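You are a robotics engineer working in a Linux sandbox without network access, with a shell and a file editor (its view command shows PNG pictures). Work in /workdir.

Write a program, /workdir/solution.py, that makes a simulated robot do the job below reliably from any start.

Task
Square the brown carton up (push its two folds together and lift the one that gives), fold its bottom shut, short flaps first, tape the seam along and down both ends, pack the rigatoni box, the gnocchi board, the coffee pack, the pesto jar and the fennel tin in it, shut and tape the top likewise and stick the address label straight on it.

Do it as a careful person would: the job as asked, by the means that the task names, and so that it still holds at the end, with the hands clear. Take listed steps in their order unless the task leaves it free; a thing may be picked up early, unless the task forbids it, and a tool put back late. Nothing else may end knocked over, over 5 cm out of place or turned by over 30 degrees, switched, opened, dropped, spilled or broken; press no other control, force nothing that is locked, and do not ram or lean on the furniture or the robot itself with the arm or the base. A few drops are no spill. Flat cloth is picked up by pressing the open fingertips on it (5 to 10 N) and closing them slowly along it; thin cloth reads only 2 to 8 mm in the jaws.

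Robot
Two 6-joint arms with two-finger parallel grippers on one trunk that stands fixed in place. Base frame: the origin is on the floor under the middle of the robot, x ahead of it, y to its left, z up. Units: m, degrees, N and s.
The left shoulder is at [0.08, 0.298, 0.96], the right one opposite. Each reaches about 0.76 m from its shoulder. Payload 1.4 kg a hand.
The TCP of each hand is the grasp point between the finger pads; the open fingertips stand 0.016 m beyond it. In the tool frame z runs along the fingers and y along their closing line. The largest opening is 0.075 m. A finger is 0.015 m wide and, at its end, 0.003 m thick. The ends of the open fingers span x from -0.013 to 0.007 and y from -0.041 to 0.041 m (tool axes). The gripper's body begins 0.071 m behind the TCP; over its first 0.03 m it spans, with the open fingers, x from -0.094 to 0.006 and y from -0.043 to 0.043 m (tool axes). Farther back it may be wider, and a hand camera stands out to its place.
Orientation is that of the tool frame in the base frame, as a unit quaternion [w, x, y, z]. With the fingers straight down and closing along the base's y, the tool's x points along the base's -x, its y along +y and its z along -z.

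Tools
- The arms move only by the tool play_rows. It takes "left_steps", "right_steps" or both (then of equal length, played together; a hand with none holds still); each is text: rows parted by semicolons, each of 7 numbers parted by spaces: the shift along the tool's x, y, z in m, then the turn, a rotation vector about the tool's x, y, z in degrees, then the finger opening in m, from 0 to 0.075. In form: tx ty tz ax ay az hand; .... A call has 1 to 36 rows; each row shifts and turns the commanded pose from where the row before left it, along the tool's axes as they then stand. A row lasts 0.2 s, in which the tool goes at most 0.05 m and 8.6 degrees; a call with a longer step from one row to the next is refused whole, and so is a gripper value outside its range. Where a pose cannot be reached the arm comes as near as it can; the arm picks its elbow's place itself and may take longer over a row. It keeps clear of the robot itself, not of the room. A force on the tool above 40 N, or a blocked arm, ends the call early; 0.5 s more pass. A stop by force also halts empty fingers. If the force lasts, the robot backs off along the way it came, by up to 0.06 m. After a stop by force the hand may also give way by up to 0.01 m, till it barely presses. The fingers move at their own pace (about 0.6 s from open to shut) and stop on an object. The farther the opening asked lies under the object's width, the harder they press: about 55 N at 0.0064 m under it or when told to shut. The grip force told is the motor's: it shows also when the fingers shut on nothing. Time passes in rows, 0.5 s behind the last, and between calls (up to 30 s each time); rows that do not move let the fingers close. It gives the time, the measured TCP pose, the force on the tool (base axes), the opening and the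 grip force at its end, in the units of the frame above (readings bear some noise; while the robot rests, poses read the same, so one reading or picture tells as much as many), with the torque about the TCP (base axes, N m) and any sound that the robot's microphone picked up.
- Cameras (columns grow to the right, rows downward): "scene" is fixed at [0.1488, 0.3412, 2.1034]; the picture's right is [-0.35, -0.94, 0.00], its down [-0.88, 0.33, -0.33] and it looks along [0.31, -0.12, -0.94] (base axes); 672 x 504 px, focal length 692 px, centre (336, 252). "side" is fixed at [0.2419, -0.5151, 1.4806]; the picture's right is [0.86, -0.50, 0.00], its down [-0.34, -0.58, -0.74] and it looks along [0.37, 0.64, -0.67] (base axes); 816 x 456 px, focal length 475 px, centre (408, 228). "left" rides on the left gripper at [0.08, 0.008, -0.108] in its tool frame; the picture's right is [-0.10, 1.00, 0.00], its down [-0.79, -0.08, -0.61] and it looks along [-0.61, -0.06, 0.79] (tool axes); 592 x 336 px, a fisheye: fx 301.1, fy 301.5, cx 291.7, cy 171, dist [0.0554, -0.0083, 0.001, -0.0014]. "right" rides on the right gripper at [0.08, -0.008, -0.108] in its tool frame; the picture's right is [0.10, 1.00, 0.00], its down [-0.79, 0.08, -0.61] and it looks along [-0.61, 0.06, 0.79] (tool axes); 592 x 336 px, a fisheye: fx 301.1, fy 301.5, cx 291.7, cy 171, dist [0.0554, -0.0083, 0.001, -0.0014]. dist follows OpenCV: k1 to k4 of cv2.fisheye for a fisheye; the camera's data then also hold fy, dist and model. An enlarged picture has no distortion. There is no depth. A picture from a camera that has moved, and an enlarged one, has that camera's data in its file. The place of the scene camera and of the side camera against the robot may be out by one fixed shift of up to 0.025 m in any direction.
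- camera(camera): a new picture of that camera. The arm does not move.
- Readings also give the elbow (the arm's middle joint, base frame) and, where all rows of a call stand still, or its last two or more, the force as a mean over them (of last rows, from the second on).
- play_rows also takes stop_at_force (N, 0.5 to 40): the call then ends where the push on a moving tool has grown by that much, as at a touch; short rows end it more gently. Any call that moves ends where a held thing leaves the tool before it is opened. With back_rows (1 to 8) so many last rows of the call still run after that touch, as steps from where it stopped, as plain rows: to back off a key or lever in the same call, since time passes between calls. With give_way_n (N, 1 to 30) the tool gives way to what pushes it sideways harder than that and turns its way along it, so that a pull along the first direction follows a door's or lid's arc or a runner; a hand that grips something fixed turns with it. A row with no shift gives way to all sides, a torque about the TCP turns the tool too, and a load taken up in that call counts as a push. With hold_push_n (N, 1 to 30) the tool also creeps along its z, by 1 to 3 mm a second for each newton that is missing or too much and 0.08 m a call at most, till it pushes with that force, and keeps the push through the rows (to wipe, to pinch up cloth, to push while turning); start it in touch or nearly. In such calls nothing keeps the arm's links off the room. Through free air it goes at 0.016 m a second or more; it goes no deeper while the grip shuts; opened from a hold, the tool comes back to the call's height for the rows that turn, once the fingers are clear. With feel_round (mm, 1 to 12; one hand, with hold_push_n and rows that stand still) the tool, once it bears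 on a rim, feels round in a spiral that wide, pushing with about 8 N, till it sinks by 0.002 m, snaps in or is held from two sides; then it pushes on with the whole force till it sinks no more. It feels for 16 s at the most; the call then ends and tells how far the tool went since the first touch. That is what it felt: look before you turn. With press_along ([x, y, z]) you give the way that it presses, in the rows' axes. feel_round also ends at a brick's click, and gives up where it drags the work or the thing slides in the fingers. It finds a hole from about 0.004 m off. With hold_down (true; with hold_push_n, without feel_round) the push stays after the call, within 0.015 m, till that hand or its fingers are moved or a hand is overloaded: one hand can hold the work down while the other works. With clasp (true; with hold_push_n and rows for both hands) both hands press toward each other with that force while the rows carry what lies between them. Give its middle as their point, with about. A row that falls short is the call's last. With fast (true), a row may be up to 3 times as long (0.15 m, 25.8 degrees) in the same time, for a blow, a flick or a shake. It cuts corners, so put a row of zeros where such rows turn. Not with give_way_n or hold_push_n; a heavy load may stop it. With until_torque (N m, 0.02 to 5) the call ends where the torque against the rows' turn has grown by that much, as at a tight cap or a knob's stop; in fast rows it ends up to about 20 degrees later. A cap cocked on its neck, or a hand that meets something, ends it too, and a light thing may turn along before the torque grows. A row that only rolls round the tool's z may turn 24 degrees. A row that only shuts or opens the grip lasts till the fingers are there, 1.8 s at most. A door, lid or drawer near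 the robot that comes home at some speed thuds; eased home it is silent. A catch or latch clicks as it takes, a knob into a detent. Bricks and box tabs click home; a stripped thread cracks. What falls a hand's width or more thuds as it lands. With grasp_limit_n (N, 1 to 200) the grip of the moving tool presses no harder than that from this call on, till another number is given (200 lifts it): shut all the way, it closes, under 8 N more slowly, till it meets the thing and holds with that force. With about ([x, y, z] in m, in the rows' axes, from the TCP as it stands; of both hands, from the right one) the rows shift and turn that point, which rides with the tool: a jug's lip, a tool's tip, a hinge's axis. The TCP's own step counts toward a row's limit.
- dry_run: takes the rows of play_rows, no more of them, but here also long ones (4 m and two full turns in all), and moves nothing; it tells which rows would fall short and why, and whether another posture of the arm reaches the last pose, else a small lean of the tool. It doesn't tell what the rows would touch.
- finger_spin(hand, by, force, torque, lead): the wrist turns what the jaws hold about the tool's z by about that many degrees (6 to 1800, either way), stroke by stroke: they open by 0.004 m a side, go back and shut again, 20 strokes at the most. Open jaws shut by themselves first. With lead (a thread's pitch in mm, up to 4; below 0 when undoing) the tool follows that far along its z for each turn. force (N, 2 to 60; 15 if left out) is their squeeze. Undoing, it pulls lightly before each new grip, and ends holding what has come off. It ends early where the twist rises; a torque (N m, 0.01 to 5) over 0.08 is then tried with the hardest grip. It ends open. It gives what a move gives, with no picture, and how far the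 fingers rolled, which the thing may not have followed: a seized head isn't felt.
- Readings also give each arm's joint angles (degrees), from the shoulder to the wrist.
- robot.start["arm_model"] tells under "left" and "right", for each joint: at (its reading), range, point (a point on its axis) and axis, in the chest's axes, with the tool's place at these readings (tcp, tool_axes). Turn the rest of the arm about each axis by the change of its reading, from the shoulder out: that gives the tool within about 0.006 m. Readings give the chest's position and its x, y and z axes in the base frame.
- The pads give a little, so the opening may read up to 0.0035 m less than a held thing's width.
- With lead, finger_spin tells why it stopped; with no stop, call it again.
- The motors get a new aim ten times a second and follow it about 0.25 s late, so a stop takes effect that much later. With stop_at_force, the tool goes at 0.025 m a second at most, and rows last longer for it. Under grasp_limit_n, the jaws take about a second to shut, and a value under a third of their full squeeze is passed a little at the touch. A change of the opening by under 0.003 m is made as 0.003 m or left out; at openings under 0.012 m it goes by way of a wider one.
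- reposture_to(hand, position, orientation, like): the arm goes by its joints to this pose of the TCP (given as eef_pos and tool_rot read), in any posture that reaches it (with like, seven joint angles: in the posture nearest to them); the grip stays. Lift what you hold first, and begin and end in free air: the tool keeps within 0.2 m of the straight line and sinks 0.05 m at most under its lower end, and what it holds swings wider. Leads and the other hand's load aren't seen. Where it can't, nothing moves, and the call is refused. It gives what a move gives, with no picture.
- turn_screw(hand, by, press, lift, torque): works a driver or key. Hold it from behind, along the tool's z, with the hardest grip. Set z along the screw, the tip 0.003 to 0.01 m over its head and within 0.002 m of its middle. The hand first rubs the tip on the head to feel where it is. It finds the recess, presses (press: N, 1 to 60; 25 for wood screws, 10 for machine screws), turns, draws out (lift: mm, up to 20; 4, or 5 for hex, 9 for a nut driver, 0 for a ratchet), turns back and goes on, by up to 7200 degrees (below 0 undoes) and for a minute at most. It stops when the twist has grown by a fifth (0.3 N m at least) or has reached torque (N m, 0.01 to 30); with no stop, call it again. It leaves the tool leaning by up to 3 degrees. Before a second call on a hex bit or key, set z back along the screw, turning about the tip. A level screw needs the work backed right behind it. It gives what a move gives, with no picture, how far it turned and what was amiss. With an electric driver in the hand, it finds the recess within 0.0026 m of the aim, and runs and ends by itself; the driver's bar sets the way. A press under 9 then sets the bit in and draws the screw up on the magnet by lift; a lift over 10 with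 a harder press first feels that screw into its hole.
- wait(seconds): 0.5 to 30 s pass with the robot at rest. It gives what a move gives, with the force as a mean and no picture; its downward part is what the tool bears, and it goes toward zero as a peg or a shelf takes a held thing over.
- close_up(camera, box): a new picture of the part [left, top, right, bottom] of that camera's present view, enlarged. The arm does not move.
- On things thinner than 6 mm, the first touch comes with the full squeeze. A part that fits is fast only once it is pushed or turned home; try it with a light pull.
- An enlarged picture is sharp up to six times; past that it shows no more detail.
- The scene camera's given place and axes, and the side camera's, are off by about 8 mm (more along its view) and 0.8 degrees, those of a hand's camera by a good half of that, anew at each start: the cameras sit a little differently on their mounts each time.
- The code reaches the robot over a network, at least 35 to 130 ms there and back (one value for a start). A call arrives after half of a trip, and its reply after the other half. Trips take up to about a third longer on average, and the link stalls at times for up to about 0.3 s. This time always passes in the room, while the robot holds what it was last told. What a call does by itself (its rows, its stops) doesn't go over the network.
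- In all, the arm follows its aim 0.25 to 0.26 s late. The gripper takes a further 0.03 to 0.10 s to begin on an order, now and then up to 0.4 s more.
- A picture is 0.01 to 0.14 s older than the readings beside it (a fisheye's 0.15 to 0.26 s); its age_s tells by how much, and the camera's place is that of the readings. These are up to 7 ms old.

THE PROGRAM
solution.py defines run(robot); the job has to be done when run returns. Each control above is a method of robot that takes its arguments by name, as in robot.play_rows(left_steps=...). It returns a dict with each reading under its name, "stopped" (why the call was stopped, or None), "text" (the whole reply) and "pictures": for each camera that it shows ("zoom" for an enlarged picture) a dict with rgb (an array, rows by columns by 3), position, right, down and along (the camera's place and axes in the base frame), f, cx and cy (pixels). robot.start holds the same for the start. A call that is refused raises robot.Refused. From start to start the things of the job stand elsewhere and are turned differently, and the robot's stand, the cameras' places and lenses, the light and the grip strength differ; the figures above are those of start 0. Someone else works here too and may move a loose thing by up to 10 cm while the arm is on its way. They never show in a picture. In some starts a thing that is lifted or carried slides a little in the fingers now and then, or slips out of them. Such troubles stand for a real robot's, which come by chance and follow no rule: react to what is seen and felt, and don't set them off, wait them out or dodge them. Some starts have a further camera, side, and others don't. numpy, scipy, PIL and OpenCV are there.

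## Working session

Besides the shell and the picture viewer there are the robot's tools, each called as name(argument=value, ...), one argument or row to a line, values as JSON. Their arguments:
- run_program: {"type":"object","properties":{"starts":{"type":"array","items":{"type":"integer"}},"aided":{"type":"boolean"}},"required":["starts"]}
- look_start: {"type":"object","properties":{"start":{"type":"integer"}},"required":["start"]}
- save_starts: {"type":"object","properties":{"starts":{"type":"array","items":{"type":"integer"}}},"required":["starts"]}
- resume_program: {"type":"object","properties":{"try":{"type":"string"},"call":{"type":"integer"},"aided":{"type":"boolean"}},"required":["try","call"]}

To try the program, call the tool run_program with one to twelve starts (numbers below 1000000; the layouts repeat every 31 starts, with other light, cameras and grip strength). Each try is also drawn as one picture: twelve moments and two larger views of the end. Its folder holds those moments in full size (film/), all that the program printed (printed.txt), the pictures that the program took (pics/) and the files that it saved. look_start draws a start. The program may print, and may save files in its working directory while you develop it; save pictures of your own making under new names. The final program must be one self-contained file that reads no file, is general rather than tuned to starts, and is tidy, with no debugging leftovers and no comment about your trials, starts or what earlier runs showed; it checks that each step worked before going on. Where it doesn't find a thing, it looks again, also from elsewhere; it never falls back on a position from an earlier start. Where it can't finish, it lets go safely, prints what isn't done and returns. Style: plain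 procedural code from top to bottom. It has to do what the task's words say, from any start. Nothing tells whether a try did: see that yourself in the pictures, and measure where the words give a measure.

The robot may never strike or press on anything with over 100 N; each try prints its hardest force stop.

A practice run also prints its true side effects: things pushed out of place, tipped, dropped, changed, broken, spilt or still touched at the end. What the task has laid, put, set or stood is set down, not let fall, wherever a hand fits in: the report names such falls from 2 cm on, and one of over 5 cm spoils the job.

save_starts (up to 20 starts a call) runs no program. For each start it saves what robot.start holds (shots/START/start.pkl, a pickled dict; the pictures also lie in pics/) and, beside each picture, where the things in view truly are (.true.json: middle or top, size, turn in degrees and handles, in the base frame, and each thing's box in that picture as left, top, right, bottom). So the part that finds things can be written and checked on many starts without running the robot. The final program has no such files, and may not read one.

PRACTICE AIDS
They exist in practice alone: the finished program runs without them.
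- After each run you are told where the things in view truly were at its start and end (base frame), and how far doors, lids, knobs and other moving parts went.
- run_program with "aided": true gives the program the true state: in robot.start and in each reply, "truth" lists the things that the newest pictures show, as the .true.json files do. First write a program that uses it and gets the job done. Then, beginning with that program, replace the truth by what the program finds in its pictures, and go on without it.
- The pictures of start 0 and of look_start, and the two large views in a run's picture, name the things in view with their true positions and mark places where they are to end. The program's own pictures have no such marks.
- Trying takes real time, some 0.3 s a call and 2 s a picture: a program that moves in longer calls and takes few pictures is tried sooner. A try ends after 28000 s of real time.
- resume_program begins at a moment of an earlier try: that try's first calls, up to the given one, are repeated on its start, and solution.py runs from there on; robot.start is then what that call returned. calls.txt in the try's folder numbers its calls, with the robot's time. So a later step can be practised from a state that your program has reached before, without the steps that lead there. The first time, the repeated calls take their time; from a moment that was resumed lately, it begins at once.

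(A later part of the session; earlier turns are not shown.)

View /workdir/v/m.png

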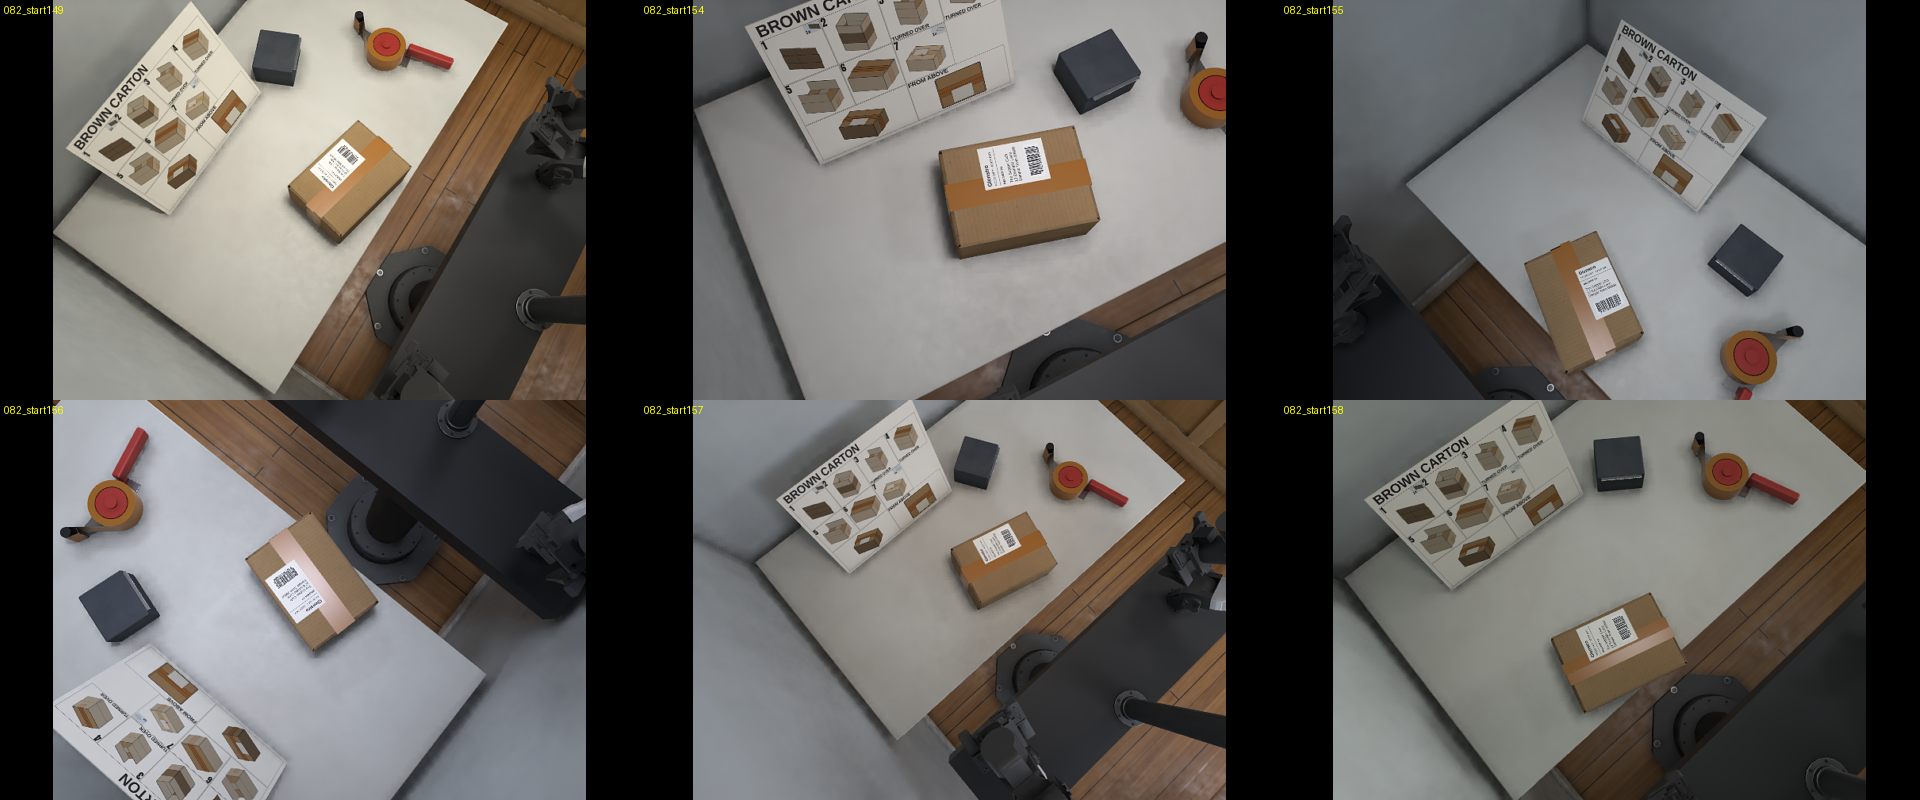

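View /workdir/v/m2.png

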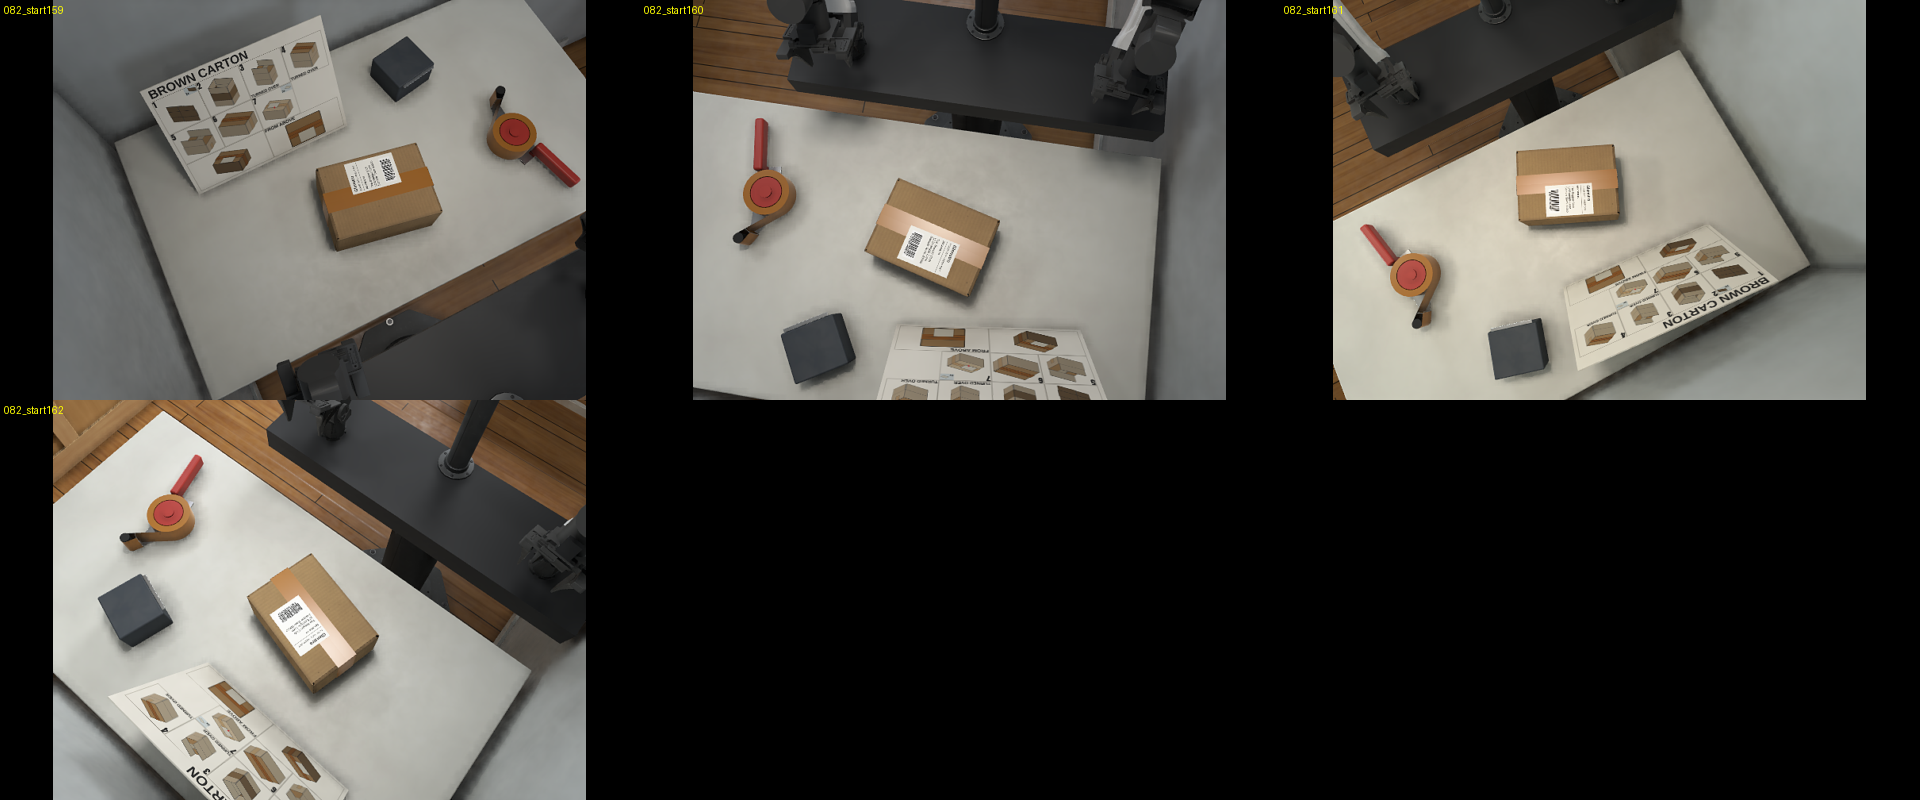

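View /workdir/runs/082_start158/film.png

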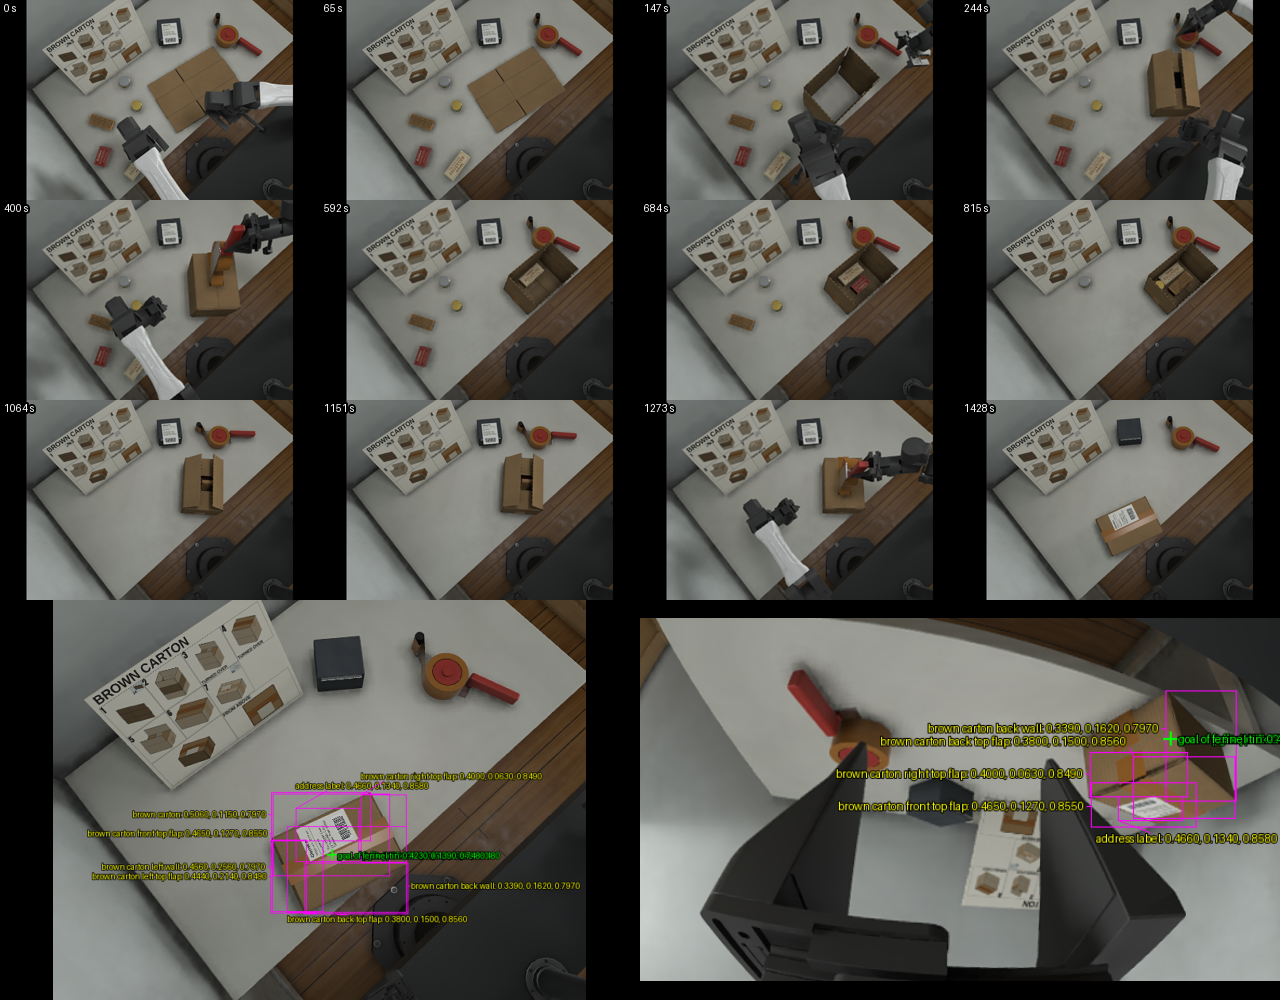

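```bash
cd /workdir && wc -l solution.py && cmp solution.py tidy14.py && echo same
```

```text
2319 solution.py
same
```

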